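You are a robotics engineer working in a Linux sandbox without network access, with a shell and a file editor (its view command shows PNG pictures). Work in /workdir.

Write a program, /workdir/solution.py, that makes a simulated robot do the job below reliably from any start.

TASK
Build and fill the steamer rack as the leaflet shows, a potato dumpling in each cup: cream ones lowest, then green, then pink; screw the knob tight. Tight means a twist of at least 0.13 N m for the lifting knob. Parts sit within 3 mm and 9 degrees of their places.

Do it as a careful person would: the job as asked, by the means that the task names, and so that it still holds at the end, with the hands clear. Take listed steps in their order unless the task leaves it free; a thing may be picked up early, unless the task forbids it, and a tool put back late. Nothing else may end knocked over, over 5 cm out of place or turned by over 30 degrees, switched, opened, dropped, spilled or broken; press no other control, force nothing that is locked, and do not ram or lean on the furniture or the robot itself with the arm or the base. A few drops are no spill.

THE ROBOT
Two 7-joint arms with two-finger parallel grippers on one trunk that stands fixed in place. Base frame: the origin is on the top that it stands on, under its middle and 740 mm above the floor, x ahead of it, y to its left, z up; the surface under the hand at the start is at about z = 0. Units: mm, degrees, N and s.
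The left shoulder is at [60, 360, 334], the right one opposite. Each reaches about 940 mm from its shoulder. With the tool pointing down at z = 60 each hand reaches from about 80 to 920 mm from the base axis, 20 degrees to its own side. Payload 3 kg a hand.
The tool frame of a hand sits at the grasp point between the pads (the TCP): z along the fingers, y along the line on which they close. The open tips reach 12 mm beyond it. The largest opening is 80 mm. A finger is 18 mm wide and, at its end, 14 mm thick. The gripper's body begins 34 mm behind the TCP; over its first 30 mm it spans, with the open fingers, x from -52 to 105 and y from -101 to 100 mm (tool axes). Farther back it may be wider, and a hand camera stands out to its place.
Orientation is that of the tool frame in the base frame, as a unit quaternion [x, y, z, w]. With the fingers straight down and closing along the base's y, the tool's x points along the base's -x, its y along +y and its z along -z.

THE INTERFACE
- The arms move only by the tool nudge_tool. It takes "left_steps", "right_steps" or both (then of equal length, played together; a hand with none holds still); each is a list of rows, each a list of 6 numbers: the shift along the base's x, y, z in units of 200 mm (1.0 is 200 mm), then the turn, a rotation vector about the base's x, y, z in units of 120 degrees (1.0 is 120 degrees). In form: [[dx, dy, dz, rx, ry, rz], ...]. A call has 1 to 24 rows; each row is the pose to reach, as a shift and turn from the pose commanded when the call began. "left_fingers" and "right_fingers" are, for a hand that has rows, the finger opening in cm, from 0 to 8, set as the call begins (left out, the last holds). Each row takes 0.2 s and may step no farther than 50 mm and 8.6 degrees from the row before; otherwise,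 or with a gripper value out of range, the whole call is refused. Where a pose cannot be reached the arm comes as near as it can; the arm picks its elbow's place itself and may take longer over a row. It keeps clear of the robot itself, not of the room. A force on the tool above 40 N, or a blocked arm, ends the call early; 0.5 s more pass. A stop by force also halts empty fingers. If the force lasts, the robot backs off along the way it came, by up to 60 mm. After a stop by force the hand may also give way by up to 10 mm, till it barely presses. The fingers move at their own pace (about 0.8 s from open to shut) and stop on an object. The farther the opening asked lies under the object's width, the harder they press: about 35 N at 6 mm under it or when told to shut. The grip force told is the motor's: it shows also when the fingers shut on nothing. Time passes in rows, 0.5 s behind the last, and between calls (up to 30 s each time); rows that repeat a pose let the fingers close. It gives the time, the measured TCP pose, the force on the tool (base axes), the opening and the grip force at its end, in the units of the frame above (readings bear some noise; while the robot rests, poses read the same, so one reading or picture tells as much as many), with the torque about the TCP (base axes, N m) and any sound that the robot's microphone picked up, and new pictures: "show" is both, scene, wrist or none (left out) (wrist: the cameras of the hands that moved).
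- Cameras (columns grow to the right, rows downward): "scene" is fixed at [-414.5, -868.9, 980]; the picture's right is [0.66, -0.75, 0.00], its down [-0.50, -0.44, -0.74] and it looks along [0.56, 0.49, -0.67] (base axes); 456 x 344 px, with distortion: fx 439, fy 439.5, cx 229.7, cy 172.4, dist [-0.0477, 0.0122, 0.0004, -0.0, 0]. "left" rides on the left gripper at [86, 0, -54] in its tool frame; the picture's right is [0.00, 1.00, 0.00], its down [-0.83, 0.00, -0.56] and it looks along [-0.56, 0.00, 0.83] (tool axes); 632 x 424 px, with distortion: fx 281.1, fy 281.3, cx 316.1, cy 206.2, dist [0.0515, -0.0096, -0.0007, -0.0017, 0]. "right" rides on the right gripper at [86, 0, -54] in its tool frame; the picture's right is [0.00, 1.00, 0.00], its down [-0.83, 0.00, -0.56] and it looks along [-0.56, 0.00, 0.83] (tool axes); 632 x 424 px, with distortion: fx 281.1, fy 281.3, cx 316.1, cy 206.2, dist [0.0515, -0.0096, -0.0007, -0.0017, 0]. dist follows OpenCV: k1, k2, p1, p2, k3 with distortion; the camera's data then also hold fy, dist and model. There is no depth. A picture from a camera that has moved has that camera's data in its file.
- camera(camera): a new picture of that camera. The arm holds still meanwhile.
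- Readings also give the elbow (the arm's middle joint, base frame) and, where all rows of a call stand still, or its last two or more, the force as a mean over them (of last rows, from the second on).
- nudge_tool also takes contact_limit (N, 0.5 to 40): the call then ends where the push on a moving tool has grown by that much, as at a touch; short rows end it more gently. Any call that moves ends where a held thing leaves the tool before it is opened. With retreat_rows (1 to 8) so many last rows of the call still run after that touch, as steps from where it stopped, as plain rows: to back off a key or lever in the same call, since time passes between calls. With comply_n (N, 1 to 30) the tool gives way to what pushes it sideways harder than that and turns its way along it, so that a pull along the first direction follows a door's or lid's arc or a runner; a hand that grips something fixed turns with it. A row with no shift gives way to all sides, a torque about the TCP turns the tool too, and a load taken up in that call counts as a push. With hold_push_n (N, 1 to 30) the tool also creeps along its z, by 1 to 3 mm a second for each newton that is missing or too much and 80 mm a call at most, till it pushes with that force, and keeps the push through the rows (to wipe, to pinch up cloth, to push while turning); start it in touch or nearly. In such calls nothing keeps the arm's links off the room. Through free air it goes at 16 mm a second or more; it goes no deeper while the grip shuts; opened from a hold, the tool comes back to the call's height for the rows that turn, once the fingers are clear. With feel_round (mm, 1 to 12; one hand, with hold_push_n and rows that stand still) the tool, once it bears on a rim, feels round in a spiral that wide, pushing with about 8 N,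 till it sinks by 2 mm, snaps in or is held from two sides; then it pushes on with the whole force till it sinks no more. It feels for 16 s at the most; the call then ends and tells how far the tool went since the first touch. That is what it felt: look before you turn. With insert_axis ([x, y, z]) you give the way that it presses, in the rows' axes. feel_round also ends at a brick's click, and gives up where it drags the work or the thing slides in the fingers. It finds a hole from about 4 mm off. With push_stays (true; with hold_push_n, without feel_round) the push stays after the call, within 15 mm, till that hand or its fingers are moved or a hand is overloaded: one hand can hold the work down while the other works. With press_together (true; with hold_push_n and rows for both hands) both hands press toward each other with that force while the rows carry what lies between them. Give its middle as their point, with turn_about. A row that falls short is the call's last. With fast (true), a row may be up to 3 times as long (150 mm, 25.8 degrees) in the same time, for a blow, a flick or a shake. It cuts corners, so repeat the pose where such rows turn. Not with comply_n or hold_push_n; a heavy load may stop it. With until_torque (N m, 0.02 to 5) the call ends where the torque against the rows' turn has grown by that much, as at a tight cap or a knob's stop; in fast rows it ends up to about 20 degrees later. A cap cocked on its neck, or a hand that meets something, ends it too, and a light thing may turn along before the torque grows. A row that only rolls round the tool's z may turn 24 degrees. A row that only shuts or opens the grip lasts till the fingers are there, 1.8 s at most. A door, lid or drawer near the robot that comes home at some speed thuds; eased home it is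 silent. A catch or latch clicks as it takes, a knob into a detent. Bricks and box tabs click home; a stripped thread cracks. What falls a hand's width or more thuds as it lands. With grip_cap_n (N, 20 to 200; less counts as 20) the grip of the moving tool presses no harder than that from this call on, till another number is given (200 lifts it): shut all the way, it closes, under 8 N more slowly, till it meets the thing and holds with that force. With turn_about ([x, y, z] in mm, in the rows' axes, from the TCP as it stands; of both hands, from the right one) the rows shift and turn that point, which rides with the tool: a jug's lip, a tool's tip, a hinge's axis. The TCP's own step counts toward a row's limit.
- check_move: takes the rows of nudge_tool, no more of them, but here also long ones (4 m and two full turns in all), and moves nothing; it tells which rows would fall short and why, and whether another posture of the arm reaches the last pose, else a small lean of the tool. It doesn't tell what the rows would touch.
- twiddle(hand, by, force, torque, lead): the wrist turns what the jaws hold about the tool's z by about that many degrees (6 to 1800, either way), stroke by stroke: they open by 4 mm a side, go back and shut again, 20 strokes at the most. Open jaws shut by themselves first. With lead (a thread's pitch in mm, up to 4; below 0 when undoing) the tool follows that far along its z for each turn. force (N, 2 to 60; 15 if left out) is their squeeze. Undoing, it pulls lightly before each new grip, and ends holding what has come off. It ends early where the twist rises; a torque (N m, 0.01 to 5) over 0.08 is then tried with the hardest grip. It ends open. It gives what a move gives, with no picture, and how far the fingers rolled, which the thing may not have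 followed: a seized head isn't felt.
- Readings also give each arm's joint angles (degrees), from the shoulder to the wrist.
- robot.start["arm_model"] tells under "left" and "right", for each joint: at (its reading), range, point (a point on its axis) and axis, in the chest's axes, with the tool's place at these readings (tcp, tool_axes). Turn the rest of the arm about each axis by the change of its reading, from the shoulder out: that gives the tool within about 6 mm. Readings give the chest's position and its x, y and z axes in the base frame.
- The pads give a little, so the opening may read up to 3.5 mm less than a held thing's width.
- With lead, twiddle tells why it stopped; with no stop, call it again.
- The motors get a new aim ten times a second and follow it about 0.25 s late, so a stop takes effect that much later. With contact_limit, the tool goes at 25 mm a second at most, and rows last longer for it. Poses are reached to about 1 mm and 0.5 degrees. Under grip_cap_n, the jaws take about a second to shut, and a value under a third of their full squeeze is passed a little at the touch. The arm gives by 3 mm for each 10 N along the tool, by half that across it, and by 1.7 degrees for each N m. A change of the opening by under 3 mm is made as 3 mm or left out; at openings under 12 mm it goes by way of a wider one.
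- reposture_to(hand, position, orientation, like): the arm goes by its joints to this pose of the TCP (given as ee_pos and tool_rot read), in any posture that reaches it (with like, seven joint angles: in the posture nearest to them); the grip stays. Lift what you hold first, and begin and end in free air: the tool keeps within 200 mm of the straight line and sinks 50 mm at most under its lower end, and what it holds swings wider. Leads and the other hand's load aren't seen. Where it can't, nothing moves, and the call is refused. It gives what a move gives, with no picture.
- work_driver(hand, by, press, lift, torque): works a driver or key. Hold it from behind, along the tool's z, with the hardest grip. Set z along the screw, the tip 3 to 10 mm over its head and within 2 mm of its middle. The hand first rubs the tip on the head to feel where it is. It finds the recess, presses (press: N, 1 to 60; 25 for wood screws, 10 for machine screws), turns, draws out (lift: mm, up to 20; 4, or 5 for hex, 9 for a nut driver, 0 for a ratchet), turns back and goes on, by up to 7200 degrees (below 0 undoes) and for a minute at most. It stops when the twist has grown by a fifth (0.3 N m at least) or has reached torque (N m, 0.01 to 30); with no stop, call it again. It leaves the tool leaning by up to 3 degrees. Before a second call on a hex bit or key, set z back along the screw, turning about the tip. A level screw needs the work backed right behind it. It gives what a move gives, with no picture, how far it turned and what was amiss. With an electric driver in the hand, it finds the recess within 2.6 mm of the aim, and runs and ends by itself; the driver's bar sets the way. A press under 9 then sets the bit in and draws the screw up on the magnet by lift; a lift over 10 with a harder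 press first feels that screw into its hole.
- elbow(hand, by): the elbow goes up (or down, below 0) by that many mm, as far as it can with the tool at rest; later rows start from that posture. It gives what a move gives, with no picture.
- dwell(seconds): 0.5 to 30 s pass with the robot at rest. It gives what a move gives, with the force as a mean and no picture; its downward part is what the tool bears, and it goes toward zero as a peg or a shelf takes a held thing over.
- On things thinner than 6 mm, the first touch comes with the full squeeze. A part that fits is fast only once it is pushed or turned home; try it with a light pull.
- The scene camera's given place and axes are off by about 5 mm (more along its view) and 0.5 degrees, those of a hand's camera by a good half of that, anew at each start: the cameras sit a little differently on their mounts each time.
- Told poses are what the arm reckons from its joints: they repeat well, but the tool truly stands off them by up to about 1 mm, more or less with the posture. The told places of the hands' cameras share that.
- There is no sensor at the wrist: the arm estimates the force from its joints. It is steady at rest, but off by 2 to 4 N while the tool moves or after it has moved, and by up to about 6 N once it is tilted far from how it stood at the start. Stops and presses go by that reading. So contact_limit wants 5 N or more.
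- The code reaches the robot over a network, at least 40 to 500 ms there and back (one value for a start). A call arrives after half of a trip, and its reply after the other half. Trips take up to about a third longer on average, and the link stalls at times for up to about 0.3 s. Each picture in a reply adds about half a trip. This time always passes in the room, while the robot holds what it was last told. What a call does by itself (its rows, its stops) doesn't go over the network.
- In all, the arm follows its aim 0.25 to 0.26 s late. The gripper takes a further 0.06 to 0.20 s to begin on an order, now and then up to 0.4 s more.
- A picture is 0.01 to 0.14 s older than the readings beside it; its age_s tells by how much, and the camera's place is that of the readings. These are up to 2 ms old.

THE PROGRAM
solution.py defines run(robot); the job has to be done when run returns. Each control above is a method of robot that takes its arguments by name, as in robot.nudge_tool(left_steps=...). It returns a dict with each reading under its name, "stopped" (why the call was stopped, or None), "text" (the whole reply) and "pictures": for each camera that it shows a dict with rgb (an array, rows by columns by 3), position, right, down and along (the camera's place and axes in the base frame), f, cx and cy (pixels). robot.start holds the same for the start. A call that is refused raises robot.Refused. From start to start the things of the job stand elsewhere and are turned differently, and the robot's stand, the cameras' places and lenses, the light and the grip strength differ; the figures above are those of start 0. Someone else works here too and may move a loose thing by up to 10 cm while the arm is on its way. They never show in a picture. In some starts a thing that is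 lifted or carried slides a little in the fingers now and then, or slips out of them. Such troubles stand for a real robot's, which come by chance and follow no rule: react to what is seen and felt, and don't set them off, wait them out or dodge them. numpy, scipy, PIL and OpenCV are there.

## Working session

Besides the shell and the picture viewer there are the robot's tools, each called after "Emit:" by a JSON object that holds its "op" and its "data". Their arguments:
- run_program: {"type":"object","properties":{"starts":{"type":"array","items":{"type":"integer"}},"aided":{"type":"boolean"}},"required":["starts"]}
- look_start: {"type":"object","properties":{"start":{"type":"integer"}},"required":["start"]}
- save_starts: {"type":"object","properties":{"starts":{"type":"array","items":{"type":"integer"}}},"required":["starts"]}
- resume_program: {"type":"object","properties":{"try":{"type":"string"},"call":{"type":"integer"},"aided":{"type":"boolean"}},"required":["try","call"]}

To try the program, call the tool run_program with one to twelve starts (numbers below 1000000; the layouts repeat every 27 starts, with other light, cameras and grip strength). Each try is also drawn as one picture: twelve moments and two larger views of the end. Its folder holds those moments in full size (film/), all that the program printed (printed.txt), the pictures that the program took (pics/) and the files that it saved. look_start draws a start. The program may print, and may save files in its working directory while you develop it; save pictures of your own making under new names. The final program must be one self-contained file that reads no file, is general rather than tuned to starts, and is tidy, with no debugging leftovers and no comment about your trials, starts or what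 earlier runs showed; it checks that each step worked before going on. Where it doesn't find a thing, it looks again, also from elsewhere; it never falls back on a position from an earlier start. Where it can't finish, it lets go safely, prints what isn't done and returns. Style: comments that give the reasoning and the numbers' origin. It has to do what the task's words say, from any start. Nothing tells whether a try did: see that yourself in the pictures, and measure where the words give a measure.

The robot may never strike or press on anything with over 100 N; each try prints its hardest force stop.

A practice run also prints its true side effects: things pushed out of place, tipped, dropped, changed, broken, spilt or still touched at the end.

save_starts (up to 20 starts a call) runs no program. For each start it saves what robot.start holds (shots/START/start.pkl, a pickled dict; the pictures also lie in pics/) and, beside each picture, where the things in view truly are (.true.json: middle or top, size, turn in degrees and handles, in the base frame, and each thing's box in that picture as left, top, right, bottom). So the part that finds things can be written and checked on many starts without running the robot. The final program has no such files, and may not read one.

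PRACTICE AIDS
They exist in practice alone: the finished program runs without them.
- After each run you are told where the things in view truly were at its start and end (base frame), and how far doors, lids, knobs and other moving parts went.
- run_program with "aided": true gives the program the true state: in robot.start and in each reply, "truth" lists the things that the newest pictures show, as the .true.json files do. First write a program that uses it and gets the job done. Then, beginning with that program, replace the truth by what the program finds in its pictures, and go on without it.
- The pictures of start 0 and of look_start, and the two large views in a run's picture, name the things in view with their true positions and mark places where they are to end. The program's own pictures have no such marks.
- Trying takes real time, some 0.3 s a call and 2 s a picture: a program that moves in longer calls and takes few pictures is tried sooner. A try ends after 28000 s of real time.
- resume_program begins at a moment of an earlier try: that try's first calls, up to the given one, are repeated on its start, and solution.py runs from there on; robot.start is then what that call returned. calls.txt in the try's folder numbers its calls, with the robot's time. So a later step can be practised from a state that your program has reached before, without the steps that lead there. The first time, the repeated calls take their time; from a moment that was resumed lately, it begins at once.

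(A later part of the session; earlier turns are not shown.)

```bash
cd /workdir; cat src/50_hand.py src/60_parts.py
```

```text
# ---------------------------------------------------------------- moving the hand

NO_LOAD = np.zeros((0, 3))
# A pose high above everything, and the joint angles with which the arm stands there at ease.
HOME, HOME_JOINTS = pose([450, -330, 400], 20, -20), [5, -10, 0, 130, 0, 80, 0]


def steps_along(waypoints, stride):
    """Poses after the first waypoint, at most `stride` mm and 8 degrees apart."""
    steps = []
    for a, b in zip(waypoints, waypoints[1:]):
        count = max(np.linalg.norm((b - a)[:3]) / stride, np.linalg.norm((b - a)[3:]) / 8)
        steps.extend(np.linspace(a, b, int(np.ceil(count)) + 1)[1:])
    return np.array(steps or waypoints[-1:])


def rows_for(start, poses):
    """The poses as rows of nudge_tool."""
    turns = Rotation.from_matrix(axes_of(poses) @ axes_of(start).T).as_rotvec(degrees=True)
    # Past half a revolution the turn goes on, and does not swing round the other way.
    for before, turn in zip(turns, turns[1:]):
        if np.linalg.norm(turn - before) > 180:
            turn *= 1 - 360 / np.linalg.norm(turn)
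    return np.hstack([(poses[:, :3] - start[:3]) / 200, turns / 120]).tolist()


class Hand:
    """One of the hands: its moves, its grip and its camera."""

    def __init__(self, robot, side):
        self.robot, self.side = robot, side
        self.pose = np.zeros(6)
        self.note(robot.start)
        # The camera's place and rotation vector in the tool's frame; calibration corrects them.
        picture, to_tool = robot.start["pictures"][side], axes_of(self.pose).T
        axes = to_tool @ np.column_stack([picture["right"], picture["down"], picture["along"]])
        self.mount = np.r_[to_tool @ (picture["position"] - self.pose[:3]),
                           Rotation.from_matrix(axes).as_rotvec(degrees=True)]

    def note(self, reply):
        """Takes in the readings of a reply."""
        axes = Rotation.from_quat(reply[self.side + "_tool_rot"]).as_matrix()
        self.pose = pose_from(reply[self.side + "_ee_pos"], axes, self.pose[3])
        self.opening, self.grip = reply[self.side + "_width"], reply[self.side + "_grasp_force"]
        self.force = np.array(reply[self.side + "_wrist_force"])
        self.elbow, self.joints = reply[self.side + "_elbow"], reply[self.side + "_joint angles"]
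        return reply

    def nudge(self, poses, opening=None, **options):
        """One call through these poses; tells why it was stopped, if it was."""
        rows = {self.side + "_steps": rows_for(self.pose, np.array(poses))}
        if opening is not None:
            rows[self.side + "_fingers"] = float(np.clip(opening / 10, 0, 8))
        reply = self.note(self.robot.nudge_tool(**rows, **options))
        return reply["stopped"] or ("the arm touched something" if "leant" in reply["text"] else None)

    def follow(self, waypoints, stride=45.0, **options):
        """Goes through the waypoints and comes to rest; tells why it was stopped, if it was."""
        steps = steps_along([self.pose, *waypoints], stride)
        steps = np.vstack([steps, steps[-1], steps[-1]])
        # Twenty rows keep the turn of a call under half a revolution.
        for part in np.array_split(steps, int(np.ceil(len(steps) / 20))):
            stopped = self.nudge(part, **options)
            if stopped:
                return stopped
            if np.linalg.norm((part[-1] - self.pose)[:3]) > 6 or abs(part[-1] - self.pose)[3:].max() > 4:
                return "out of reach"
        return None

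    def go(self, *waypoints, **options):
        stopped = self.follow(waypoints, **options)
        if stopped:
            raise Trouble(f"a move was cut short: {stopped}")

    def shift(self, offsets, **options):
        """One call of plain shifts. Turns by tenths of a degree would only wind up the
        friction in the wrist, so fine moves leave them out."""
        return self.nudge([self.pose + np.r_[offset, 0, 0, 0] for offset in offsets], **options)

    def point(self, held):
        """Where this point of the tool's frame is now."""
        return self.pose[:3] + axes_of(self.pose) @ held

    def centre(self, held, goal, within):
        """Brings a point of the tool's frame to the goal. The joints stick and slip by
        up to a millimetre, so this takes some tries."""
        for _ in range(8):
            miss = goal - self.point(held)
            if np.hypot(*miss[:2]) < within and abs(miss[2]) < 1.0:
                break
            self.shift([0.8 * miss] * 3)

    def feel_down(self, depth, limit=6.0, stride=2.0):
        """Goes slowly down by up to `depth`; tells whether it met something."""
        count = min(int(abs(depth) / stride) + 1, 23)
        stopped = self.shift(np.outer(np.minimum(np.arange(1, count + 2), count), -UP * depth / count),
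                             contact_limit=limit)
        if stopped and "force" not in stopped and "held" not in stopped:
            raise Trouble(f"a move was cut short: {stopped}")
        return bool(stopped)

    def steady_grip(self):
        """The grip force once the fingers have settled; a single reading scatters by 0.4 N."""
        self.robot.dwell(seconds=0.5)
        return np.mean([self.note(self.robot.dwell(seconds=0.5))[self.side + "_grasp_force"]
                        for _ in range(4)])

    def fingers(self, opening):
        self.nudge([self.pose] * 3, opening=opening)

    def look(self):
        picture = self.robot.camera(camera=self.side)["pictures"][self.side]
        return View(picture, self.pose, self.mount, self.opening)

    def in_sight(self, distance):
        """The point of the tool's frame that lies this far ahead of the camera."""
        return self.mount[:3] + distance * turned(self.mount[3:])[:, 2]

    def aimed_at(self, point, distance, yaw, pitch):
        """The pose whose camera has this point in the middle of its picture."""
        return poses_for(point, self.in_sight(distance), [yaw], pitch)[0]

    def reaches(self, waypoints):
        """Whether the arm, as it stands, can follow the waypoints without meeting itself."""
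        steps = steps_along([self.pose, *waypoints], 20)
        steps = steps[np.unique(np.linspace(0, len(steps) - 1, 24).round().astype(int))]
        reply = self.robot.check_move(**{self.side + "_steps": rows_for(self.pose, steps)})
        return "fall short" not in reply["text"]

    def raise_elbow(self):
        """The elbow tends to sink sideways, which takes the wrist off the planned way."""
        if posture(self.pose[None])[1][0, 2] - self.elbow[2] > 7:
            self.note(self.robot.elbow(hand=self.side, by=300))

    def go_home(self):
        """Goes by the joints, from high above everything, to where the arm stands at ease."""
        self.note(self.robot.reposture_to(
            hand=self.side, position=HOME[:3].tolist(), like=HOME_JOINTS,
            orientation=Rotation.from_matrix(axes_of(HOME)).as_quat().tolist()))
        self.pose[3] = wrap(self.pose[3])

    def unwind(self, room):
        """The first and third joints can wind up against each other till one meets its limit."""
        if abs(self.joints[2]) > 35:
            self.travel(HOME, room)
            self.go_home()

    def ways_to(self, goal, room, load, margin, spare):
        """Ways to the goal, the lowest first, that keep the hand and its load `margin` clear of
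        everything and the joints `spare` degrees off their limits, but for the first stretch
        straight up and the last one straight down."""
        points = np.vstack([hand_points(self.opening), load])

        def is_clear(poses):
            # Above 42 mm they also miss a loose thing that has been moved unseen.
            lowest = poses[:, 2] + (axes_of(poses)[:, 2] @ points.T).min(1)
            clear = (lowest >= 42) & (posture(poses)[0] >= spare)
            clear[clear] = room.clearance(poses[clear], points, margin + 1) >= margin
            return clear

        def clear_above(q):
            poses = (lifted(q, dz) for dz in range(0, 300, 10))
            return next((above for above in poses if is_clear(above[None])[0]), None)

        def raised(q, z, out):
            return pose(at_height(q, z) + out * heading(bearing(q[:3] - SHOULDER)), *q[3:])

        first, last = clear_above(self.pose), clear_above(goal)
        if first is None or last is None:
            return
        # A bulge keeps the elbow off its limits: outward near the shoulder, inward far from it.
        bulges = [(0, 0, 0)] + [(a * size, size, b * size) for size in (70, -70, 140, -140)
                                for a, b in ((0, 0), (1, 0), (0, 1))]
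        for top, outs in product(np.arange(max(first[2], last[2]), 520, 30), bulges):
            way = [first, *(raised(q, top, out)
                            for q, out in zip((first, (first + last) / 2, last), outs)), last]
            steps = steps_along(way, 20)
            if is_clear(steps[::4]).all() and is_clear(steps).all():
                yield way

    def way_to(self, goal, room, load, onward):
        """The roomiest way that also lets the hand go `onward` straight down from the goal."""
        for margin, spare in ((15, 5), (10, 3), (6, 0.6), (3, 0.6)):
            for way in islice(self.ways_to(goal, room, load, margin, spare), 6):
                if self.reaches(way + [lifted(goal, -onward)]):
                    return way
        return None

    def unfold(self, room):
        """Folded up near its shoulder, the arm may be unable to lift without meeting itself.
        It then edges to where the joints have more to spare."""
        edges = np.vstack([np.pad(ring(20, 8, 8), ((0, 0), (0, 3))), np.outer([12, -12], np.eye(6)[3])])
        for _ in range(6):
            if self.pose[2] > POST_TOP + 100 or self.reaches([lifted(self.pose, 50)]):
                return
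            poses = self.pose + edges[room.clearance(self.pose + edges, hand_points(self.opening)) > 1]
            poses = sorted(poses, key=lambda q: -posture(np.array([q, lifted(q, 80)]))[0].sum())
            self.follow(list(islice((q for q in poses if self.reaches([q])), 1)), stride=8.0)

    def travel(self, goal, room, load=NO_LOAD, onward=0.0):
        self.raise_elbow()
        way = self.way_to(goal, room, load, onward)
        if way is None:
            # The arm may be caught in an odd posture. Going by the joints sinks 50 mm at most.
            self.follow([lifted(self.pose, max(350 - self.pose[2], 0))], stride=28.0)
            if self.pose[2] > POST_TOP + 100:
                self.go_home()
            way = self.way_to(goal, room, load, onward)
        if way is None:
            raise NoWay("there is no clear way")
        for leg in (way, [goal]) if way[-1][2] > goal[2] else (way,):
            self.go(*leg, stride=28.0 if len(load) else 45.0)
            self.raise_elbow()
# ---------------------------------------------------------------- what is where

# Each kind of thing as columns: radius and height.
SHAPES = {"tray": [(TRAY_R, CUP_TOP), (HUB_R, HUB_TOP)], "lid": [(LID_R, PLATE), (HUB_R, LID_TOP)],
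          "tube": [(TUBE_R, TUBE_H)], "knob": [(KNOB_R, KNOB_H)],
          **{colour: [(DUMPLING_R, 22), (17, 26), (11, DUMPLING_H)] for colour in COLOURS}}


def body_of(kind):
    """Points on and in a thing, from its middle."""
    half = SHAPES[kind][-1][1] / 2
    outline = PROFILES.get(kind) or [(r, z - half) for r, top in SHAPES[kind] for z in (0, top)]
    return np.vstack([ring(share * radius, z, int(share * radius) + 4)
                      for share in (0.2, 0.6, 1) for radius, z in outline])


class Thing:
    """A loose part: its kind, the point under its middle where it rests, its yaw and its axis.
    The axis of a small thing is None while it is not known whether it has fallen over."""

    def __init__(self, kind, at, yaw=0.0, axis=UP):
        self.kind, self.at, self.yaw, self.axis = kind, at, yaw, axis
        self.shifted = False

    @property
    def upright(self):
        return self.axis is not None and tilt_of(self.axis) < 1

    @property
    def on_tray(self):
        return self.kind in PROFILES and self.at[2] > BOARD_TOP + 8

    @property
    def axes(self):
        return frame_along(self.axis) @ spin(self.yaw)

    @property
    def middle(self):
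        return self.at - (body_of(self.kind) @ self.axes[2]).min() * UP

    def columns(self):
        # However a small thing lies, it is within 22 mm of its middle and under 40 mm high.
        shape = SHAPES[self.kind] if self.upright else [(22, 40)]
        return [[*self.at[:2], radius, self.at[2] + top] for radius, top in shape]


class Rack:
    """The foot and what sits on its post."""

    def __init__(self):
        self.post, self.yaw = None, 0.0
        self.parts = []
        # The top tray: its turn from the post's yaw and which of its cups are filled.
        self.twist, self.filled = 0.0, set()
        self.tight = False

    @property
    def seat(self):
        """The height at which the next part comes to rest."""
        return COLLAR_TOP + sum(SHAPES[kind][-1][1] for kind in self.parts)

    @property
    def floor(self):
        """The height of the top tray's underside."""
        return COLLAR_TOP + STOREY * (self.parts.count("tray") - 1)

    @property
    def colour(self):
        """The colour that belongs on the top tray."""
        return COLOURS[self.parts.count("tray") - 1]

    @property
    def next(self):
        """The kind of thing that the leaflet asks for next; None when all is done."""
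        if self.parts[-1:] == ["tube"] and len(self.filled) < 4:
            return self.colour
        return None if self.tight else (STACK + ["twist"])[len(self.parts)]

    @property
    def rims(self):
        """Radius and height of the disc that is the rack's outline from above, and of the
        next one, which may be on already."""
        rims = {"top": (TRAY_R, self.floor + PLATE) if self.parts else (FOOT_R, FOOT_RIM)}
        return {**rims, "next": (TRAY_R, self.seat + PLATE)} if self.next == "tray" else rims

    def lacks(self, kind):
        """How many things of this kind have yet to go onto the rack."""
        if kind not in COLOURS:
            return STACK.count(kind) - self.parts.count(kind)
        ahead = COLOURS.index(kind) + 1 - self.parts.count("tray")
        return 4 - len(self.filled) if ahead == 0 else 4 * (ahead > 0)

    def stands_well(self, leeway):
        """Whether all four cups can be filled. A cup that points at the shoulder cannot, so
        a face of the post has to; and nearer than 340 mm the elbow is at its end."""
        return (abs(apart(self.post, SHOULDER) - 380) < 40 * leeway
                and abs(wrap(self.yaw - bearing(self.post - SHOULDER), 90)) < 10 * leeway)

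    def cups(self):
        return at_height(self.post, self.floor) + CUPS @ spin(self.yaw + self.twist).T

    def move_to(self, post, yaw):
        self.post, self.yaw = post, self.yaw + wrap(yaw - self.yaw, 90)

    def columns(self, rims=True):
        middle = list(self.post[:2])
        corners = self.post + ring(POST_HALF, 0, 4) @ spin(self.yaw + 45).T
        columns = [middle + [3, POST_TOP], middle + [POST_HALF, POST_SHOULDER + 1],
                   middle + [HUB_R, self.seat], middle + [FOOT_R, FOOT_RIM + 6],
                   *[[*corner[:2], 2.1, POST_SHOULDER + 1] for corner in corners]]
        if self.parts:
            columns.append(middle + [TRAY_R, self.floor + (CUP_TOP if rims else PLATE)])
            for cup in self.cups()[sorted(self.filled)]:
                columns += Thing(COLOURS[0], cup + (PLATE + 1) * UP).columns()
        if "lid" in self.parts:
            columns.append(middle + [LID_R, LID_RIM])
        if "knob" in self.parts:
            columns.append(middle + [KNOB_R, POST_TOP + KNOB_H])
        return columns


class Hold:
    """How a part sits in the hand: the middle of its underside and its axes in the tool's frame."""

    def __init__(self, thing, tcp, tool_axes, at, axes):
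        self.thing = thing
        self.at, self.axes = tool_axes.T @ (at - tcp), tool_axes.T @ axes

    @property
    def middle(self):
        return self.at + self.axes[:, 2] * SHAPES[self.thing.kind][-1][1] / 2

    def seen_from(self, view):
        """The part's place and axes in the room when this picture was taken."""
        return view.tcp + view.tool_axes @ self.at, view.tool_axes @ self.axes

    def carry(self, point, part_yaw, yaw_near):
        """The hand's pose that has the part level at this point and yaw."""
        axes = spin(part_yaw) @ self.axes.T
        return pose_from(point - axes @ self.at, axes, yaw_near)

    def poses(self, point, part_yaws):
        """All such poses, also those that differ by a full turn of the wrist."""
        poses = np.array([self.carry(point, part_yaw, near) for part_yaw in part_yaws
                          for near in (0, 110)])
        return np.unique(poses.round(3), axis=0)

    def points(self):
        return body_of(self.thing.kind) @ self.axes.T + self.middle


def name_of(kind):
    return kind + " dumpling" if kind in COLOURS else kind.replace("twist", "knob's tightening")
```

```bash
cd /workdir; sed -n 1,400p src/70_job.py
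```

```text
# ---------------------------------------------------------------- the job

# For each part: the opening to come down with, the widths that tell a good grip, and grips as
# pitch, height of the TCP and how far it stays short of the part's axis. The heights put the
# pads' lower corners just above the plate, or as low as the hand's body allows.
GRIPS = {"tray": (34, (22, 27), [(-45, 22.0, 3.0)]),
         "tube": (40, (19, 31), [(-45, 22.0, 4.0), (-38, 23.0, 5.0), (-55, 24.0, 5.5)]),
         "lid": (40, (22, 27), [(-35, 19.5, 0.0), (-25, 19.0, -2.0)]),
         "knob": (52, (25, 38), [(0, 21.0, 0.0)])}
# Grips that are no good at the post, but serve to bring a part out of a tight corner.
SPARE_GRIPS = {"tray": [(-35, 21.5, 2.0), (0, 26.5, 0.0)], "lid": [(0, 16.5, 0.0), (15, 18.5, 0.0)]}
# Within these pitches the fingers are the hand's lowest part; so it can tip a thing by 87 degrees.
LOW_PITCHES = np.array([-52, -40, -25, -10, 5, 20, 35])
DUMPLING_PITCHES = (-50, -45, -40, -35, -25, -15, 14, 22)
# A dumpling is 38 to 40 mm wide and pushes back with 0.8 N for each mm; 7 N dent it. Fingers
# that close on it overshoot, so they are set in free air and slid down over its round sides.
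# The widest opening that presses with twice its weight is the one to carry it with.
DUMPLING_PINCHES, DUMPLING_OPEN, DUMPLING_SQUEEZE = (2.8, 3.8, 4.8), 46, 0.75
# A dumpling has to sit within 3 mm; its place is measured to about half of one.
# With each one that is set down anew, a little more is allowed.
WELL_PLACED = 2.2
# From this height of the TCP, all that hangs from the hand passes over the post.
OVER_POST = 225.0
# The twist asked for, call by call: well over the 0.13 N m, as the arm only estimates it.
# The filled rack stands that by its weight; should it turn along, less is asked.
TWISTS, LAST_TWIST = (0.3, 0.3, 0.3, 0.25, 0.2), 0.35
# Sweeps over the table, as x, yaw and pitch; the later ones look behind what hid a thing,
# and to the far side, where it may have rolled.
SWEEPS = ((390, 0, -38), (440, 15, -25), (300, -25, -45), (650, 10, -15))


def opening_for(kind):
    return DUMPLING_OPEN if kind in COLOURS else GRIPS[kind][0]


def dumpling_in_hand(pitch):
    """A dumpling's middle in the tool's frame: near the pads' lowest corner, since the
    fingers have to stay above the cup's rim."""
    return np.array([np.clip(pitch / 6, -4.5, 4.5), 0, 7.5])


def finger_depth(pitch):
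    """How far the fingers reach below the TCP."""
    return 12 * np.cos(np.radians(pitch)) + 9 * abs(np.sin(np.radians(pitch)))


def righting(kind, axis):
    """For a thing with this axis in the tool's frame: the least tilt with which it can be
    set down, and the pitch for that. Only the knob and the big parts have a right way up."""
    pitches = np.arange(LOW_PITCHES[0], LOW_PITCHES[-1] + 1)
    rises = np.cos(np.radians(pitches)) * -axis[2] - np.sin(np.radians(pitches)) * axis[0]
    rises = abs(rises) if kind in ("tube", *COLOURS) else rises
    return np.degrees(np.arccos(min(rises.max(), 1))), pitches[rises.argmax()]


class Job:
    def __init__(self, robot):
        self.robot = robot
        self.hand, self.left = Hand(robot, "right"), Hand(robot, "left")
        self.table = self.leaflet = None
        # The loose things, the board under the dumplings, and places where a close look found nothing.
        self.things, self.board, self.mirages = [], [], []
        self.rack = Rack()
        # The held part, the pose in which it was taken, and whether it is round the post.
        self.hold, self.taken_at, self.threaded = None, None, False
        # The opening with which the fingers came down, and for which there is room.
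        self.wide = self.hand.opening
        self.goal, self.shunned = None, []
        self.ready, self.troubles, self.retakes, self.rack_in_doubt = False, 0, 0, False

    def room(self, without=(), growth=0.0, rims=True):
        """The obstacles as they are, or as they will be once the rack has grown by so much.
        The cups' rims are left out for poses that are laid out just above them."""
        rack = self.rack
        columns = [c for thing in self.things if thing not in without for c in thing.columns()]
        if rack.post is not None:
            columns += rack.columns(rims)
            if growth:
                columns.append([*rack.post[:2], TRAY_R, rack.seat + growth])
            if self.rack_in_doubt:
                # Someone may have moved it by 100 mm.
                columns.append([*rack.post[:2], TRAY_R + 100, POST_TOP])
        return Room(columns + self.board, self.leaflet, self.shunned)

    def travel(self, goal, onward=0.0):
        self.goal = lifted(goal, -onward)
        self.hand.travel(goal, self.room(), self.hold.points() if self.hold else NO_LOAD, onward)

    def is_stray(self, thing):
        """Whether a small thing has fallen over, or rests on more than the table, the board
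        or a cup that is meant for it."""
        supports = [0, BOARD_TOP] + [self.rack.floor + DOT_Z] * (thing.kind == self.rack.colour)
        return thing.kind in PROFILES and not (thing.upright and np.isclose(thing.at[2], supports).any())

    def loose(self, kind):
        found = [thing for thing in self.things if thing.kind == kind and not self.is_stray(thing)]
        if not found:
            raise Trouble(f"no loose {name_of(kind)} is in sight")
        return found

    def doubt(self, at):
        return sum(apart(at, mirage) < 25 for mirage in self.mirages)

    def unseen(self, kind):
        return self.rack.lacks(kind) - sum(thing.kind == kind for thing in self.things)

    def open_to(self, opening):
        self.wide = opening
        if abs(self.hand.opening - opening) > 3:
            self.hand.fingers(opening)

    def let_go(self):
        self.open_to(self.wide)
        self.hold, self.threaded = None, False

    # ------------------------------------------------------------ looking

    def survey(self):
        """Looks over the table from above the post's and the leaflet's reach, and again
        from elsewhere while something is missing."""
        hand, views = self.hand, []
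        if hand.pose[2] < 250 and self.rack.post is None:
            hand.go(lifted(hand.pose, 250 - hand.pose[2]))
        for x, yaw, pitch in np.roll(SWEEPS, -(max(self.troubles - 1, 0) % 3), axis=0):
            for y in [-430, -130, 170] if hand.pose[1] < -130 else [170, -130, -430]:
                look = hand.aimed_at([x, y, 0], 425, yaw, pitch)
                if best_of(look[None], self.room(), HAND_BODY, 0)[1] > 2:
                    self.travel(look)
                    views.append(hand.look())
            if self.table is None:
                self.table = table_tint(views[1])
            if self.take_stock(views):
                return views
        self.add_lumps(views, -np.inf)
        return views

    def take_stock(self, views):
        """Notes the loose things; tells whether all that are still needed were seen."""
        table, rack = self.table, self.rack
        if not self.ready:
            self.leaflet = find_leaflet(views, table) or self.leaflet
        discs = {"tray": (TRAY_R, PLATE), "lid": (LID_R, PLATE), "foot": (FOOT_R, FOOT_RIM)}
        seen = []
        for view in views:
            found = find_discs(view, table, discs)
            found += [("tube", at) for at in find_tubes(view, *below_camera(view, TUBE_H))]
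            found = [Thing(kind, at_height(at, 0)) for kind, at in found]
            found += [Thing(*dumpling) for dumpling in find_dumplings(view, table)]
            seen += [(view.eye, thing) for thing in found if self.doubt(thing.at) < 2]
        # Of several sightings of one thing, the steepest is the truest; a hub may pass for a tube.
        seen.sort(key=lambda sighting: (sighting[1].kind == "tube", apart(sighting[0], sighting[1].at)))
        if not self.ready:
            rack.post = next((thing.at for _, thing in seen if thing.kind == "foot"), rack.post)
        if rack.post is None:
            raise Trouble("the foot is not in sight")
        # What seems to lie behind the leaflet or the rack is printed or sits on them.
        paper, steel = Room([], self.leaflet), Room(rack.columns()[2:], None)
        known, self.things = self.things, [thing for thing in self.things if thing.on_tray]
        for eye, thing in seen:
            sight = np.linspace(thing.at + 15 * UP, eye, 40)
            # One too many that lies close to another thing is that thing's reflection.
            spacing = 20 if self.unseen(thing.kind) > 0 else 45
            if (thing.kind != "foot" and paper.gap(thing.at[None], 1)[0] > 0
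                    and steel.gap(sight, 1).min() > -3 and apart(thing.at, rack.post) > FOOT_R
                    and all(apart(thing.at, other.at) > spacing for other in self.things)):
                self.things.append(thing)
                old = next((old for old in known if old.kind == thing.kind and old.upright
                            and apart(old.at, thing.at) < 12), None)
                if old:
                    thing.yaw, thing.shifted = old.yaw, old.shifted
                elif self.ready and thing.kind in PROFILES:
                    # Once the work has begun, a small thing in a new place may have fallen there.
                    thing.axis = None
        if not self.ready:
            self.board += [[*thing.at[:2], 52, BOARD_TOP] for thing in self.things
                           if thing.at[2] > 0 and all(apart(thing.at, c) > 20 for c in self.board)]
        self.add_lumps(views, 0.8)
        complete = self.leaflet is not None and all(self.unseen(kind) <= 0 for kind in SHAPES)
        # Where too few of a kind are seen, the hidden ones are taken to be where they were.
        for thing in known:
            if self.unseen(thing.kind) > 0 and all(apart(thing.at, t.at) > 20 for t in self.things):
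                self.things.append(thing)
        return complete

    def add_lumps(self, views, least):
        """The knob, and small things that have fallen over, show from afar only as patches.
        The clearest ones are taken for what is missing, till a close look tells better."""
        for kind in [kind for kind in PROFILES if self.unseen(kind) > 0]:
            known = Room([c for thing in [self.rack, *self.things] for c in thing.columns()], self.leaflet)
            lumps = [(score - 0.3 * self.doubt(at), at)
                     for score, at in find_lumps(views, self.table, known, kind)]
            lumps = sorted(lumps, key=lambda lump: -lump[0])[:self.unseen(kind)]
            say('   lumps', kind, least, *[x for lump in lumps for x in lump])
            self.things += [Thing(kind, at, axis=None) for score, at in lumps if score > least]

    def views_of(self, thing):
        """Up to three close views of a thing. The best ones are near, pass nothing on their
        way, leave the arm at ease, and differ by 45 degrees."""
        hand, middle, views = self.hand, thing.at + 16 * UP, []
        looks = np.vstack([poses_for(middle, hand.in_sight(distance), YAWS[::3], pitch)
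                           for distance, pitch in product((140, 200, 280), (-60, -34, -15, 0))])
        # From this height on, the hand misses a small thing that it does not know of.
        looks = looks[looks[:, 2] > 62]
        margins = margins_of(looks, self.room(), hand_points(hand.opening), 150)[0]
        looks, margins = looks[margins > 4], margins[margins > 4]
        sights, others = looks[:, :3] + axes_of(looks) @ hand.mount[:3] - middle, self.room([thing])
        ranges = np.linalg.norm(sights, axis=1)
        merits = np.array([others.gap(np.linspace(middle + sight / 6, middle + sight, 24), 15).min()
                           for sight in sights]) - ranges / 20 + 2 * np.minimum(margins, 10)
        for _ in range(min(len(looks), 8)):
            best = merits.argmax()
            angles = np.degrees(np.arccos(np.minimum(sights @ sights[best] / ranges / ranges[best], 1)))
            try:
                self.travel(looks[best])
            except NoWay:
                merits[abs(looks[:, 3] - looks[best, 3]) < 20] -= 20
                continue
            views.append(hand.look())
            if len(views) == 3:
                break
            merits -= np.maximum(45 - angles, 0)
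        return views

    def inspect(self, thing):
        """Finds out how a small thing lies; tells whether it is there."""
        guess, views = thing.at + 16 * UP, self.views_of(thing)
        middle, axis, clearness = fit_outline(views, thing.kind, guess) if views else (guess, UP, 0)
        say('   inspected', thing.kind, middle, middle - guess, tilt_of(axis), clearness, *[v.name for v in views])
        # Steel mirrors the table, so as little as a third of a tube may look grey.
        shares = [colour_share(view, self.table, middle, thing.kind) for view in views]
        if clearness < 2.2 or np.median(shares) < (0.2 if thing.kind == "tube" else 0.6):
            self.things.remove(thing)
            self.mirages.append(thing.at)
            return False
        # The fit is good to 10 degrees and 1.5 mm; what has fallen over rests at 30 degrees or more.
        axis = -axis if axis[2] < 0 and thing.kind != "knob" else axis
        thing.axis = UP if tilt_of(axis) < 20 else axis
        thing.at = thing.at + middle - thing.middle
        for support in (0, BOARD_TOP, self.rack.floor + DOT_Z):
            if abs(thing.at[2] - support) < 3:
                thing.at = at_height(thing.at, support)
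        return True

    def calibrate(self):
        """The camera sits some millimetres off its told place; the post allows half of one."""
        hand, views, fits = self.hand, [], []
        tray = max(self.loose("tray"), key=lambda thing: thing.at[0])
        for yaw, pitch in ((-10, -34), (60, -10), (125, -34)):
            self.travel(hand.aimed_at(tray.at, 190, yaw, pitch))
            views.append(hand.look())
            fits.append(fit_tray(views[-1], tray.at, np.eye(3), 36))
            if fits[-1] is None:
                raise Trouble("the tray's perforations were not found")
        mount, slack = calibrate(views, fits, hand.mount)
        if slack > 0.6:
            raise Trouble("the views of the tray do not agree")
        hand.mount = mount

    def best_look(self, poses):
        look, margin = best_of(poses, self.room(), hand_points(self.hand.opening), 0, 20)
        if margin < 1:
            raise Trouble("there is no place to look from")
        return look

    def eye_at(self, point, pitch, distance=0.0):
        """The best pose with the camera at this point, or aimed at it from a distance."""
        return self.best_look(poses_for(point, self.hand.in_sight(distance), YAWS, pitch))

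    def find_post(self):
        """Measures the post's top from three sides; from straight above it hardly shows."""
        hand, rack = self.hand, self.rack
        for _ in range(2):
            middle = self.eye_at(at_height(rack.post, max(272, rack.seat + 116)), -25)
            views = []
            for way in (-100, 0, 100):
                self.travel(middle + np.r_[27 * heading(middle[3] + way), 0, 0, 0])
                views.append(hand.look())
            post = fit_post(views, rack.post, rack.seat)
            if post and apart(post[0], rack.post) < 4:
                say('   post', post[0] - rack.post, wrap(post[1] - rack.yaw, 90))
                return rack.move_to(*post)
            say('   POST?', post)
            rack.post = self.find_rack(self.look_down_on_rack())
        # Little of it shows above the last tube. The rim will do till the stud is seen in a hole.
        if not rack.parts:
            raise Trouble("the post was not found")

    def find_rack(self, view):
        """The middle of the rack's uppermost rim, in a view from above it."""
        found = [at for _, at in find_discs(view, self.table, self.rack.rims, 0.45)
                 if apart(at, self.rack.post) < 130]
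        if not found:
            raise Trouble("the rack is not where it was")
        return at_height(found[0], 0)

    def look_down_on_rack(self):
        """A view from straight above the rack, which is followed if it has been moved."""
        rack = self.rack
        for _ in range(3):
            self.travel(self.eye_at(at_height(rack.post, 400), -32))
            view = self.hand.look()
            middle = self.find_rack(view)
            if apart(middle, rack.post) < 6:
                return view
            rack.post = middle
        raise Trouble("the rack does not keep still")

    # ------------------------------------------------------------ the foot

    def stand_rack(self, shut_in=()):
        """Takes the rack by the top of its post to a free spot where it stands well, and
        away from the things that it shuts in."""
        hand, rack = self.hand, self.rack
        others = Room([c for thing in self.things for c in thing.columns()] + self.board, self.leaflet)
        spots = [at_height(SHOULDER, 0) + out * heading(way)
                 for out in range(345, 410, 10) for way in range(5, 50, 3)]

        def blocked(spot):
            return others.gap(np.linspace(rack.post, spot, 12)[1:], 150).min() < FOOT_R + 4

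        def merit(spot):
            free = min(others.gap(spot[None], 150)[0] - TRAY_R, 45)
            return (free + 3 * min(free - 8, 0) - 30 * blocked(spot) - apart(spot, rack.post) / 5
                    - abs(apart(spot, SHOULDER) - 370) / 4
                    + sum(min(apart(spot, thing.at), 190) for thing in shut_in))

        spot = max(spots, key=merit)
        turn = wrap(bearing(spot - SHOULDER) - rack.yaw, 90)
        height = max(POST_SHOULDER - 6, rack.seat + 13)
        # Near the shoulder only a leaning hand leaves the elbow enough room.
        for pitch in (0, -25, -45):
            grip, margin = best_of(poses_for(at_height(rack.post, height), TCP,
                                             rack.yaw + np.arange(-270, 271, 90), pitch),
                                   self.room(), HAND_BODY, 60, 8)
            if margin > 4:
                break
        say('   stand', rack.post, spot, turn, merit(spot), grip, margin)
        self.open_to(40)
        self.travel(lifted(grip, OVER_POST - height), OVER_POST - height)
        if apart(self.find_rack(hand.look()), rack.post) > 6:
            raise Trouble("the rack has been moved")
        hand.go(grip, stride=10, contact_limit=10)
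        hand.fingers(0)
        if not 8 < hand.opening < 12:
            raise Trouble("the fingers missed the post")
        # The arm gives by 3 to 5 mm under the rack's weight.
        over = 40 * blocked(spot)
        there = pose(at_height(spot, height + 10), grip[3] + turn, pitch)
        hand.go(lifted(hand.pose, 10), stride=3)
        hand.go(lifted(hand.pose, over), lifted(there, over), there, stride=8)
        rack.move_to(spot, rack.yaw + turn)
        hand.shift(np.outer([2, 4, 6, 8, 10, 10], -UP))
        self.let_go()
        self.find_post()

    # ------------------------------------------------------------ taking

    def plan_part(self, thing, grips, room=None):
        """The best of these grips on a part, and its margin."""
        plans = []
        for rank, (pitch, height, short) in enumerate(grips):
            # The pads' corners fit only into the gaps between a tray's cups.
            yaws = thing.yaw + np.arange(-270, 361, 90) if thing.kind == "tray" else YAWS
            held = axes_of(pose(UP, 0, pitch)).T @ [-short, 0, -height]
            grip, margin = best_of(poses_for(thing.at, held, yaws, pitch), room or self.room([thing]),
                                   hand_points(GRIPS[thing.kind][0]), 50)
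            plans.append((margin > 2, min(margin, 8) - rank, grip, margin))
        return max(plans, key=lambda plan: plan[:2])[2:]

    def plan_regrip(self, thing, room=None):
        """A grip that brings a thing out of a corner, and its margin. If it has fallen over,
        it is the grip after which the hand can tip it the most nearly upright."""
        kind, room = thing.kind, room or self.room([thing])
        if kind not in PROFILES:
            return self.plan_part(thing, GRIPS[kind][2] + SPARE_GRIPS[kind], room)
        yaws, groups = YAWS[::3] + wrap(bearing(thing.axis) - YAWS[0], 15), {}
        # The bite is how far the fingertips reach below the thing's middle.
        for pitch, bite in product(LOW_PITCHES, (8, 5.5, 3, -3)):
            grips = poses_for(thing.middle, dumpling_in_hand(pitch), yaws, pitch)
            grips[:, 2] = thing.middle[2] - bite + finger_depth(pitch)
            for grip, axis in zip(grips, thing.axis @ axes_of(grips)):
                # A rigid thing stays put only if the jaws close across its axis or on its ends.
                across, ends = abs(axis[1]) < 0.1, abs(axis[1]) > 0.98
                if bite > 0 if kind in COLOURS else ends or thing.upright or across and bite > 0:
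                    groups.setdefault((righting(kind, axis)[0] // 12, -bite), []).append(grip)
        plans = []
        for key in sorted(groups):
            plans.append(best_of(np.array(groups[key]), room, hand_points(opening_for(kind)), 50, 6))
            if plans[-1][1] > 3:
                break
        return max(plans, key=lambda plan: plan[1])

    def measure(self, view, thing):
        """Corrects a loose thing's place from a close look."""
        found = []
        if thing.kind == "tray":
            fit = fit_tray(view, thing.at, np.eye(3))
            found = [(fit.origin, fit.yaw)] if fit else []
        elif thing.kind == "lid":
            hole = fit_hole(view, thing.at + LID_TOP * UP)
```

```bash
cd /workdir; sed -n 401,740p src/70_job.py
```

```text
            found = [hole] if hole else []
        elif thing.kind == "tube":
            top = fit_tube(view, thing.at + TUBE_H * UP)
            found = [] if top is None else [(top, 0.0)]
        elif thing.kind == "knob":
            # It has just been inspected; before a dark ground its neck does not show.
            neck = fit_neck(view, thing.at)
            found = [(thing.at if neck is None else neck, 0.0)]
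        else:
            seen = find_dumplings(view, self.table, thing.at[2])
            found = [(at, 0.0) for colour, at in seen if colour == thing.kind]
            # A neighbour that has been moved may be in the fingers' way.
            self.things += [Thing(colour, at, axis=None) for colour, at in seen
                            if 30 < apart(at, thing.at) < 75 and apart(at, self.rack.post) > TRAY_R
                            and all(apart(at, other.at) > 14 for other in self.things)]
        found = sorted(found, key=lambda place: apart(place[0], thing.at))
        if not found or apart(found[0][0], thing.at) > 30:
            self.things.remove(thing)
            raise Trouble(f"the {name_of(thing.kind)} is not where it was")
        say('   seen', thing.kind, found[0][0], found[0][0] - thing.at, found[0][1])
        # Only a tray's height is measured; it may have fallen onto something.
        raised = thing.kind == "tray" and found[0][0][2] > 2.5
        thing.at, thing.yaw = at_height(found[0][0], found[0][0][2] if raised else thing.at[2]), found[0][1]

    def hover(self, thing, plan):
        """Stands over the grip that `plan` chooses until a close look agrees with what was
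        known of the thing; returns that grip."""
        name = name_of(thing.kind)
        self.open_to(opening_for(thing.kind))
        for _ in range(4):
            grip, margin = plan()
            if margin < 1:
                raise Trouble(f"there is no room to take the {name}")
            self.travel(lifted(grip, 32), 32)
            at, yaw, known = thing.at, thing.yaw, len(self.things)
            self.measure(self.hand.look(), thing)
            turn = wrap(thing.yaw - yaw, 90) if thing.kind == "tray" else 0.0
            if apart(thing.at, at) < 5 and abs(turn) < 4 and len(self.things) == known:
                return pose(thing.at + spin(turn) @ (grip[:3] - at), grip[3] + turn, grip[4])
        raise Trouble(f"the {name} does not keep still")

    def take(self, thing, grip):
        """Takes a thing from above this grip and lifts it a little."""
        hand = self.hand
        self.things.remove(thing)
        try:
            (self.wedge if thing.kind in COLOURS else self.pinch)(thing, grip)
        except Trouble:
            self.mirages += [thing.at] * (thing.kind in PROFILES)
            raise
        say('   grip', grip, hand.pose[:3] - grip[:3], hand.opening, hand.grip)
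        askew = hand.pose[2] - grip[2] if hand.pose[2] > grip[2] + 3 else 0
        underside = thing.middle + askew * UP - thing.axis * SHAPES[thing.kind][-1][1] / 2
        self.hold = Hold(thing, hand.pose[:3], axes_of(hand.pose), underside, thing.axes)
        self.taken_at = hand.pose
        hand.go(lifted(hand.pose, 35), stride=10)
        if askew:
            raise Trouble(f"the {name_of(thing.kind)} did not lie flat")

    def line_up(self, grip, height=16):
        """Comes down till the fingertips are just above the thing, and evenly on its two sides."""
        self.hand.go(lifted(grip, height), stride=5, contact_limit=10)
        self.hand.centre(TCP, grip[:3] + height * UP, 0.6)

    def pinch(self, thing, grip):
        hand, (narrowest, widest) = self.hand, GRIPS[thing.kind][1]
        self.line_up(grip)
        # On a tray or lid that lies askew the fingers meet the plate early, yet beside the hub.
        early = hand.feel_down(hand.pose[2] - grip[2], 8) and hand.pose[2] > grip[2] + 3
        if early and thing.kind in PROFILES:
            raise Trouble(f"the fingers met something beside the {thing.kind}")
        hand.fingers(0)
        if not narrowest < hand.opening < widest:
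            raise Trouble(f"the fingers missed the {thing.kind}")

    def wedge(self, dumpling, grip):
        """Slides the fingers over a dumpling, slowly, since a jolt sets off the gripper's squeeze."""
        hand, height = self.hand, 16 if dumpling.upright else 22
        width = np.ptp(skin(dumpling.kind) @ dumpling.axes.T @ axes_of(grip)[:, 1])
        for pinch in DUMPLING_PINCHES:
            hand.fingers(round(width - pinch))
            self.line_up(grip, height)
            # The rubbing reads as a push of 10 N, and now and then of enough to end the call.
            for _ in range(3):
                if not hand.feel_down(hand.pose[2] - grip[2], 20, 0.7) or hand.pose[2] < grip[2] + 1:
                    break
            else:
                raise Trouble("the fingers met something beside the dumpling")
            if hand.steady_grip() > DUMPLING_SQUEEZE:
                return
            say('   loose', width - pinch, hand.opening, hand.grip)
            hand.fingers(DUMPLING_OPEN)
            hand.go(lifted(grip, height + 2), stride=6)
        raise Trouble("the fingers do not press on the dumpling")

    def take_part(self, kind):
        """Takes the part of this kind that the growing rack would be most in the way of."""
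        grips = GRIPS[kind][2]

        def rank(thing):
            now, later = (self.plan_part(thing, grips, self.room([thing], growth))[1]
                          for growth in (0, 2 * STOREY))
            return min(now, 3), -later - apart(thing.at, self.rack.post) / 50

        thing = max(self.loose(kind), key=rank)
        self.take(thing, self.hover(thing, lambda: self.plan_part(thing, grips)))
        self.check_hold(self.hand.look())

    def still_holds(self):
        """A dumpling is too soft to be felt; its colour has to show between the pads."""
        kind = self.hold.thing.kind
        if kind not in COLOURS:
            return self.hand.opening > 15
        return colour_share(self.hand.look(), self.table, self.hand.point(self.hold.middle), kind) > 0.6

    def check_hold(self, view):
        """Measures how the held thing sits in the fingers."""
        thing = self.hold.thing
        at, axes = expected = self.hold.seen_from(view)
        if thing.kind == "tray":
            fit = fit_tray(view, at, axes)
            at, axes = (fit.origin, fit.axes) if fit else (None, None)
        elif thing.kind in COLOURS:
            rise = DUMPLING_H / 2 * axes[:, 2]
            middle = fit_dumpling(view, view.tints(self.table), at + rise, thing.kind)
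            at = middle - rise if middle is not None and apart(middle - rise, at) < 6 else None
        elif thing.kind == "knob":
            # Before a dark ground its neck does not show; the opening tells that it is held.
            neck = fit_neck(view, at)
            if neck is not None and apart(neck, at) > 2:
                # It has slid down, which makes it seem nearer.
                neck = view.eye + (neck - view.eye) * apart(at, view.eye) / apart(neck, view.eye)
            at = neck if neck is not None else at if self.still_holds() else None
        elif thing.kind == "lid":
            top = LID_TOP * axes[:, 2]
            hole, yaw, clearness = fit_square([view], at + top, [(HOLE_HALF, (at + top)[2])], 2.4)
            say('   square', clearness)
            at = hole - top if clearness > 1.4 else None
            axes = spin(wrap(yaw - bearing(axes[:, 0]), 90)) @ axes
        else:
            top = TUBE_H * axes[:, 2]
            end, clearness = fit_rings(view, at + top, (TUBE_BORE, TUBE_R), 5)
            say('   rings', clearness)
            at = end - top if clearness > 1.5 else None
        if at is None:
            raise Trouble(f"the {name_of(thing.kind)} is not in the fingers as it was")
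        say('   in hand', at - expected[0], np.degrees(Rotation.from_matrix(axes @ expected[1].T).as_rotvec()))
        self.hold = Hold(thing, view.tcp, view.tool_axes, at, axes)

    # ------------------------------------------------------------ making room

    def gets_shut_in(self, thing):
        """Whether the next storey would shut in this tube, or the full rack this lid or knob."""
        if thing.shifted or thing.kind not in ("tube", "lid", "knob"):
            return False
        if thing.kind == "tube":
            return self.plan_regrip(thing, self.room([thing], STOREY))[1] <= 2
        full = self.room(self.things, LID_RIM - self.rack.seat)
        return self.plan_part(thing, GRIPS[thing.kind][2], full)[1] <= 4

    def awkward_thing(self):
        """The thing, if any, that has to be shifted before the next step."""
        kind = self.rack.next
        at_hand = [thing for thing in self.things if thing.kind == kind and not self.is_stray(thing)]
        for thing in self.things:
            # The lid covers the post, and so is the last chance to move the rack out of the way.
            pressing = kind == "lid" or thing.on_tray or thing.kind == kind and not at_hand
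            if ((self.is_stray(thing) or kind in ("tray", "lid") and self.gets_shut_in(thing))
                    and (pressing or self.plan_regrip(thing)[1] > 2)):
                return thing
        if kind in GRIPS and all(self.plan_part(thing, GRIPS[kind][2])[1] <= 2 for thing in at_hand):
            return self.easiest(self.loose(kind))
        return None

    def easiest(self, things):
        return max(things, key=lambda thing: self.plan_regrip(thing)[1])

    def free(self, thing):
        """Sets a thing aside; where it is shut in, first a neighbour or else the rack."""
        for other in sorted(self.things, key=lambda other: apart(other.at, thing.at)):
            if apart(other.at, thing.at) < SHAPES[other.kind][0][0] + 60 and self.plan_regrip(other)[1] > 1:
                return self.move_aside(other)
        if "lid" in self.rack.parts or apart(thing.at, self.rack.post) > 180:
            raise Trouble(f"there is no room to take the {name_of(thing.kind)}")
        return self.stand_rack([thing])

    def move_aside(self, thing):
        if thing.kind not in PROFILES:
            grip = self.hover(thing, lambda: self.plan_regrip(thing))
        else:
            grip, margin = self.plan_regrip(thing) if self.inspect(thing) else (None, 0)
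            if margin < 1:
                raise Trouble(f"the {name_of(thing.kind)} does not lie as it did")
            say('   regrip', thing.kind, thing.at, thing.axis, grip, margin)
            self.open_to(opening_for(thing.kind))
            self.travel(lifted(grip, 32), 32)
        self.take(thing, grip)
        self.set_aside()

    def free_place(self):
        """A pose that sets the held thing down as upright as can be, where it can be taken
        again also from beside the full rack; or None."""
        hold, kind, room = self.hold, self.hold.thing.kind, self.room(growth=LID_RIM - self.rack.seat)
        pitch, radius = righting(kind, hold.axes[:, 2])[1], SHAPES[kind][0][0]
        spots = np.array([at_height(SHOULDER, 0) + out * heading(way)
                          for out in range(380, 600, 30) for way in range(-20, 80, 5)])
        gaps = room.gap(spots + UP, radius + 80) - radius
        # The best have room round them, are easy to reach, and lie under the first sweep.
        costs = abs(apart(spots.T, SHOULDER) - 450) / 5 + np.maximum(spots[:, 0] - 520, 0) / 2 - gaps
        for k in np.argsort(costs)[:24]:
            places = poses_for(spots[k], hold.middle, YAWS, pitch)
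            places[:, 2] = max(depth_below(hold.points(), pitch), finger_depth(pitch) + 1.5)
            place, margin = best_of(places, room, hand_points(self.wide), 50)
            there = Thing(kind, spots[k], bearing(axes_of(place) @ hold.axes[:, 0]))
            if gaps[k] > 8 and margin > 2 and (
                    kind in COLOURS or self.plan_part(there, GRIPS[kind][2], room)[1] > 4):
                say('   aside', spots[k], gaps[k], place, margin)
                return place
        return None

    def set_aside(self):
        """Sets the held thing down in a free place, or else where it came from."""
        hand, hold, thing = self.hand, self.hold, self.hold.thing
        place = self.free_place()
        place, support = (self.taken_at, thing.at[2]) if place is None else (place, 0)
        self.travel(lifted(place, 35), 35)
        hand.feel_down(34.5, 8)
        thing.at, thing.shifted = at_height(hand.point(hold.middle), support), True
        if thing.kind in PROFILES:
            thing.axis = None
        else:
            thing.yaw = bearing((axes_of(hand.pose) @ hold.axes)[:, 0])
        self.things.append(thing)
        self.let_go()
        hand.go(lifted(hand.pose, 30), stride=8)

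    # ------------------------------------------------------------ parts on the post

    def lowest_on_post(self, poses):
        """Of these poses with a part on its seat, the best one, raised as far as it takes
        for the camera to stay above the post; the part slides down the rest by itself."""
        room = self.room()
        for rest in range(0, 60, 3):
            best, margin = best_of(lifted(poses, rest), room, HAND_BODY,
                                   POST_TOP + 8 - self.rack.seat - rest)
            if margin > 2:
                return best, rest
        raise Trouble("the hand has no room at the post")

    def thread(self, kind):
        """Sets the held part on the post and lowers it."""
        hand, rack = self.hand, self.rack
        yaws = np.arange(0, 360, 10.0) if kind == "tube" else rack.yaw + np.arange(4) * 90
        lowest, rest = self.lowest_on_post(self.hold.poses(at_height(rack.post, rack.seat), yaws))
        part_yaw = bearing((axes_of(lowest) @ self.hold.axes)[:, 0])
        say('   lowest', lowest, rest)

        def over(z):
            return self.hold.carry(at_height(rack.post, z), part_yaw, lowest[3])

        def underside():
            return hand.point(self.hold.at)[2]

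        self.travel(over(POST_TOP + 8), POST_TOP + 8 - rack.seat - rest)
        self.check_hold(hand.look())
        hand.go(over(POST_TOP + 3), stride=5)
        hand.centre(self.hold.at, at_height(rack.post, POST_TOP + 3), 0.8)
        if hand.feel_down(POST_TOP - POST_SHOULDER):
            raise Trouble(f"the {kind} met the stud")
        for _ in range(4):
            view = hand.look()
            self.check_hold(view)
            studs = find_studs(view, rack.post, 2.5)
            say('   stud', [s - rack.post for s in studs], hand.point(self.hold.at) - rack.post)
            if studs:
                rack.post = at_height(min(studs, key=lambda stud: apart(stud, rack.post)), 0)
            elif not self.troubles:
                raise Trouble("the stud does not show in the hole")
            hand.centre(self.hold.at, at_height(rack.post, POST_SHOULDER + 3), 0.35)
            # Small circles on the way down let the chamfer guide the part in.
            row = np.arange(1, 24)
            size = 1.4 * np.clip(np.minimum(row, 22 - row) / 2, 0, 1)
            self.threaded = True
            stopped = hand.shift(size[:, None] * heading(60.0 * row)
                                 - np.outer(np.minimum(row / 22, 1) * 9, UP), contact_limit=12)
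            self.check_hold(hand.look())
            say('   wiggled', stopped, hand.point(self.hold.at) - rack.post, hand.force)
            if underside() < POST_SHOULDER - 3:
                break
            self.threaded = False
            hand.go(over(POST_SHOULDER + 3), stride=2)
        else:
            raise Trouble(f"the {kind} catches on the post's shoulder")
        # The post keeps the part level, so from here on the hand only goes down.
        hand.shift(np.outer([1, 1, 1], at_height(rack.post - hand.point(self.hold.at), 0)))
        stopped = hand.follow([lifted(hand.pose, rack.seat + rest + 0.5 - underside())],
                              stride=5, contact_limit=10)
        say('   lowered', stopped, hand.point(self.hold.at) - rack.post, hand.force)

    def is_seated(self, kind):
        """Whether a part of this kind lies on the rack's seat."""
        hand, rack = self.hand, self.rack
        seat = at_height(rack.post, rack.seat)
        if kind == "tray":
            self.travel(self.eye_at(at_height(seat + 20 * heading(rack.yaw), 330), -30))
            fit = fit_tray(hand.look(), seat, spin(rack.yaw))
            if fit:
                say('   seated', fit.origin - seat, wrap(fit.yaw - rack.yaw, 90), fit.tilt)
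            if not fit or np.linalg.norm(fit.origin - seat) > 2.5 or fit.tilt > 4:
                return False
            rack.twist, rack.filled, self.retakes = wrap(fit.yaw - rack.yaw, 90), set(), 0
            return True
        if kind == "knob":
            return self.look_at_knob() is not None
        looks = [hand.aimed_at(seat, 290 - rack.seat / 2, way, 0)
                 for way in rack.yaw + np.arange(-180, 271, 90)]
        self.travel(self.best_look(np.array(looks)))
        view = hand.look()
        if kind == "tube":
            return tube_shows(view, seat + TUBE_H * UP)
        rim, clearness = fit_rings(view, seat + PLATE * UP, (LID_R,), 3)
        say('   lid', rim - seat, clearness)
        return clearness > 1.4 and np.linalg.norm(rim - seat - PLATE * UP) < 4

    def add_part(self, kind):
        if kind != "tube":
            self.find_post()
        self.take_part(kind)
        self.thread(kind)
        self.let_go()
        if not self.is_seated(kind):
            raise Trouble(f"the {kind} is not on its seat")
        self.rack.parts.append(kind)

    # ------------------------------------------------------------ dumplings

    def plan_dumpling(self, colour):
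        """The next cup, its dumpling, and the poses to take it and to set it down, which are
        None if there are none.
```

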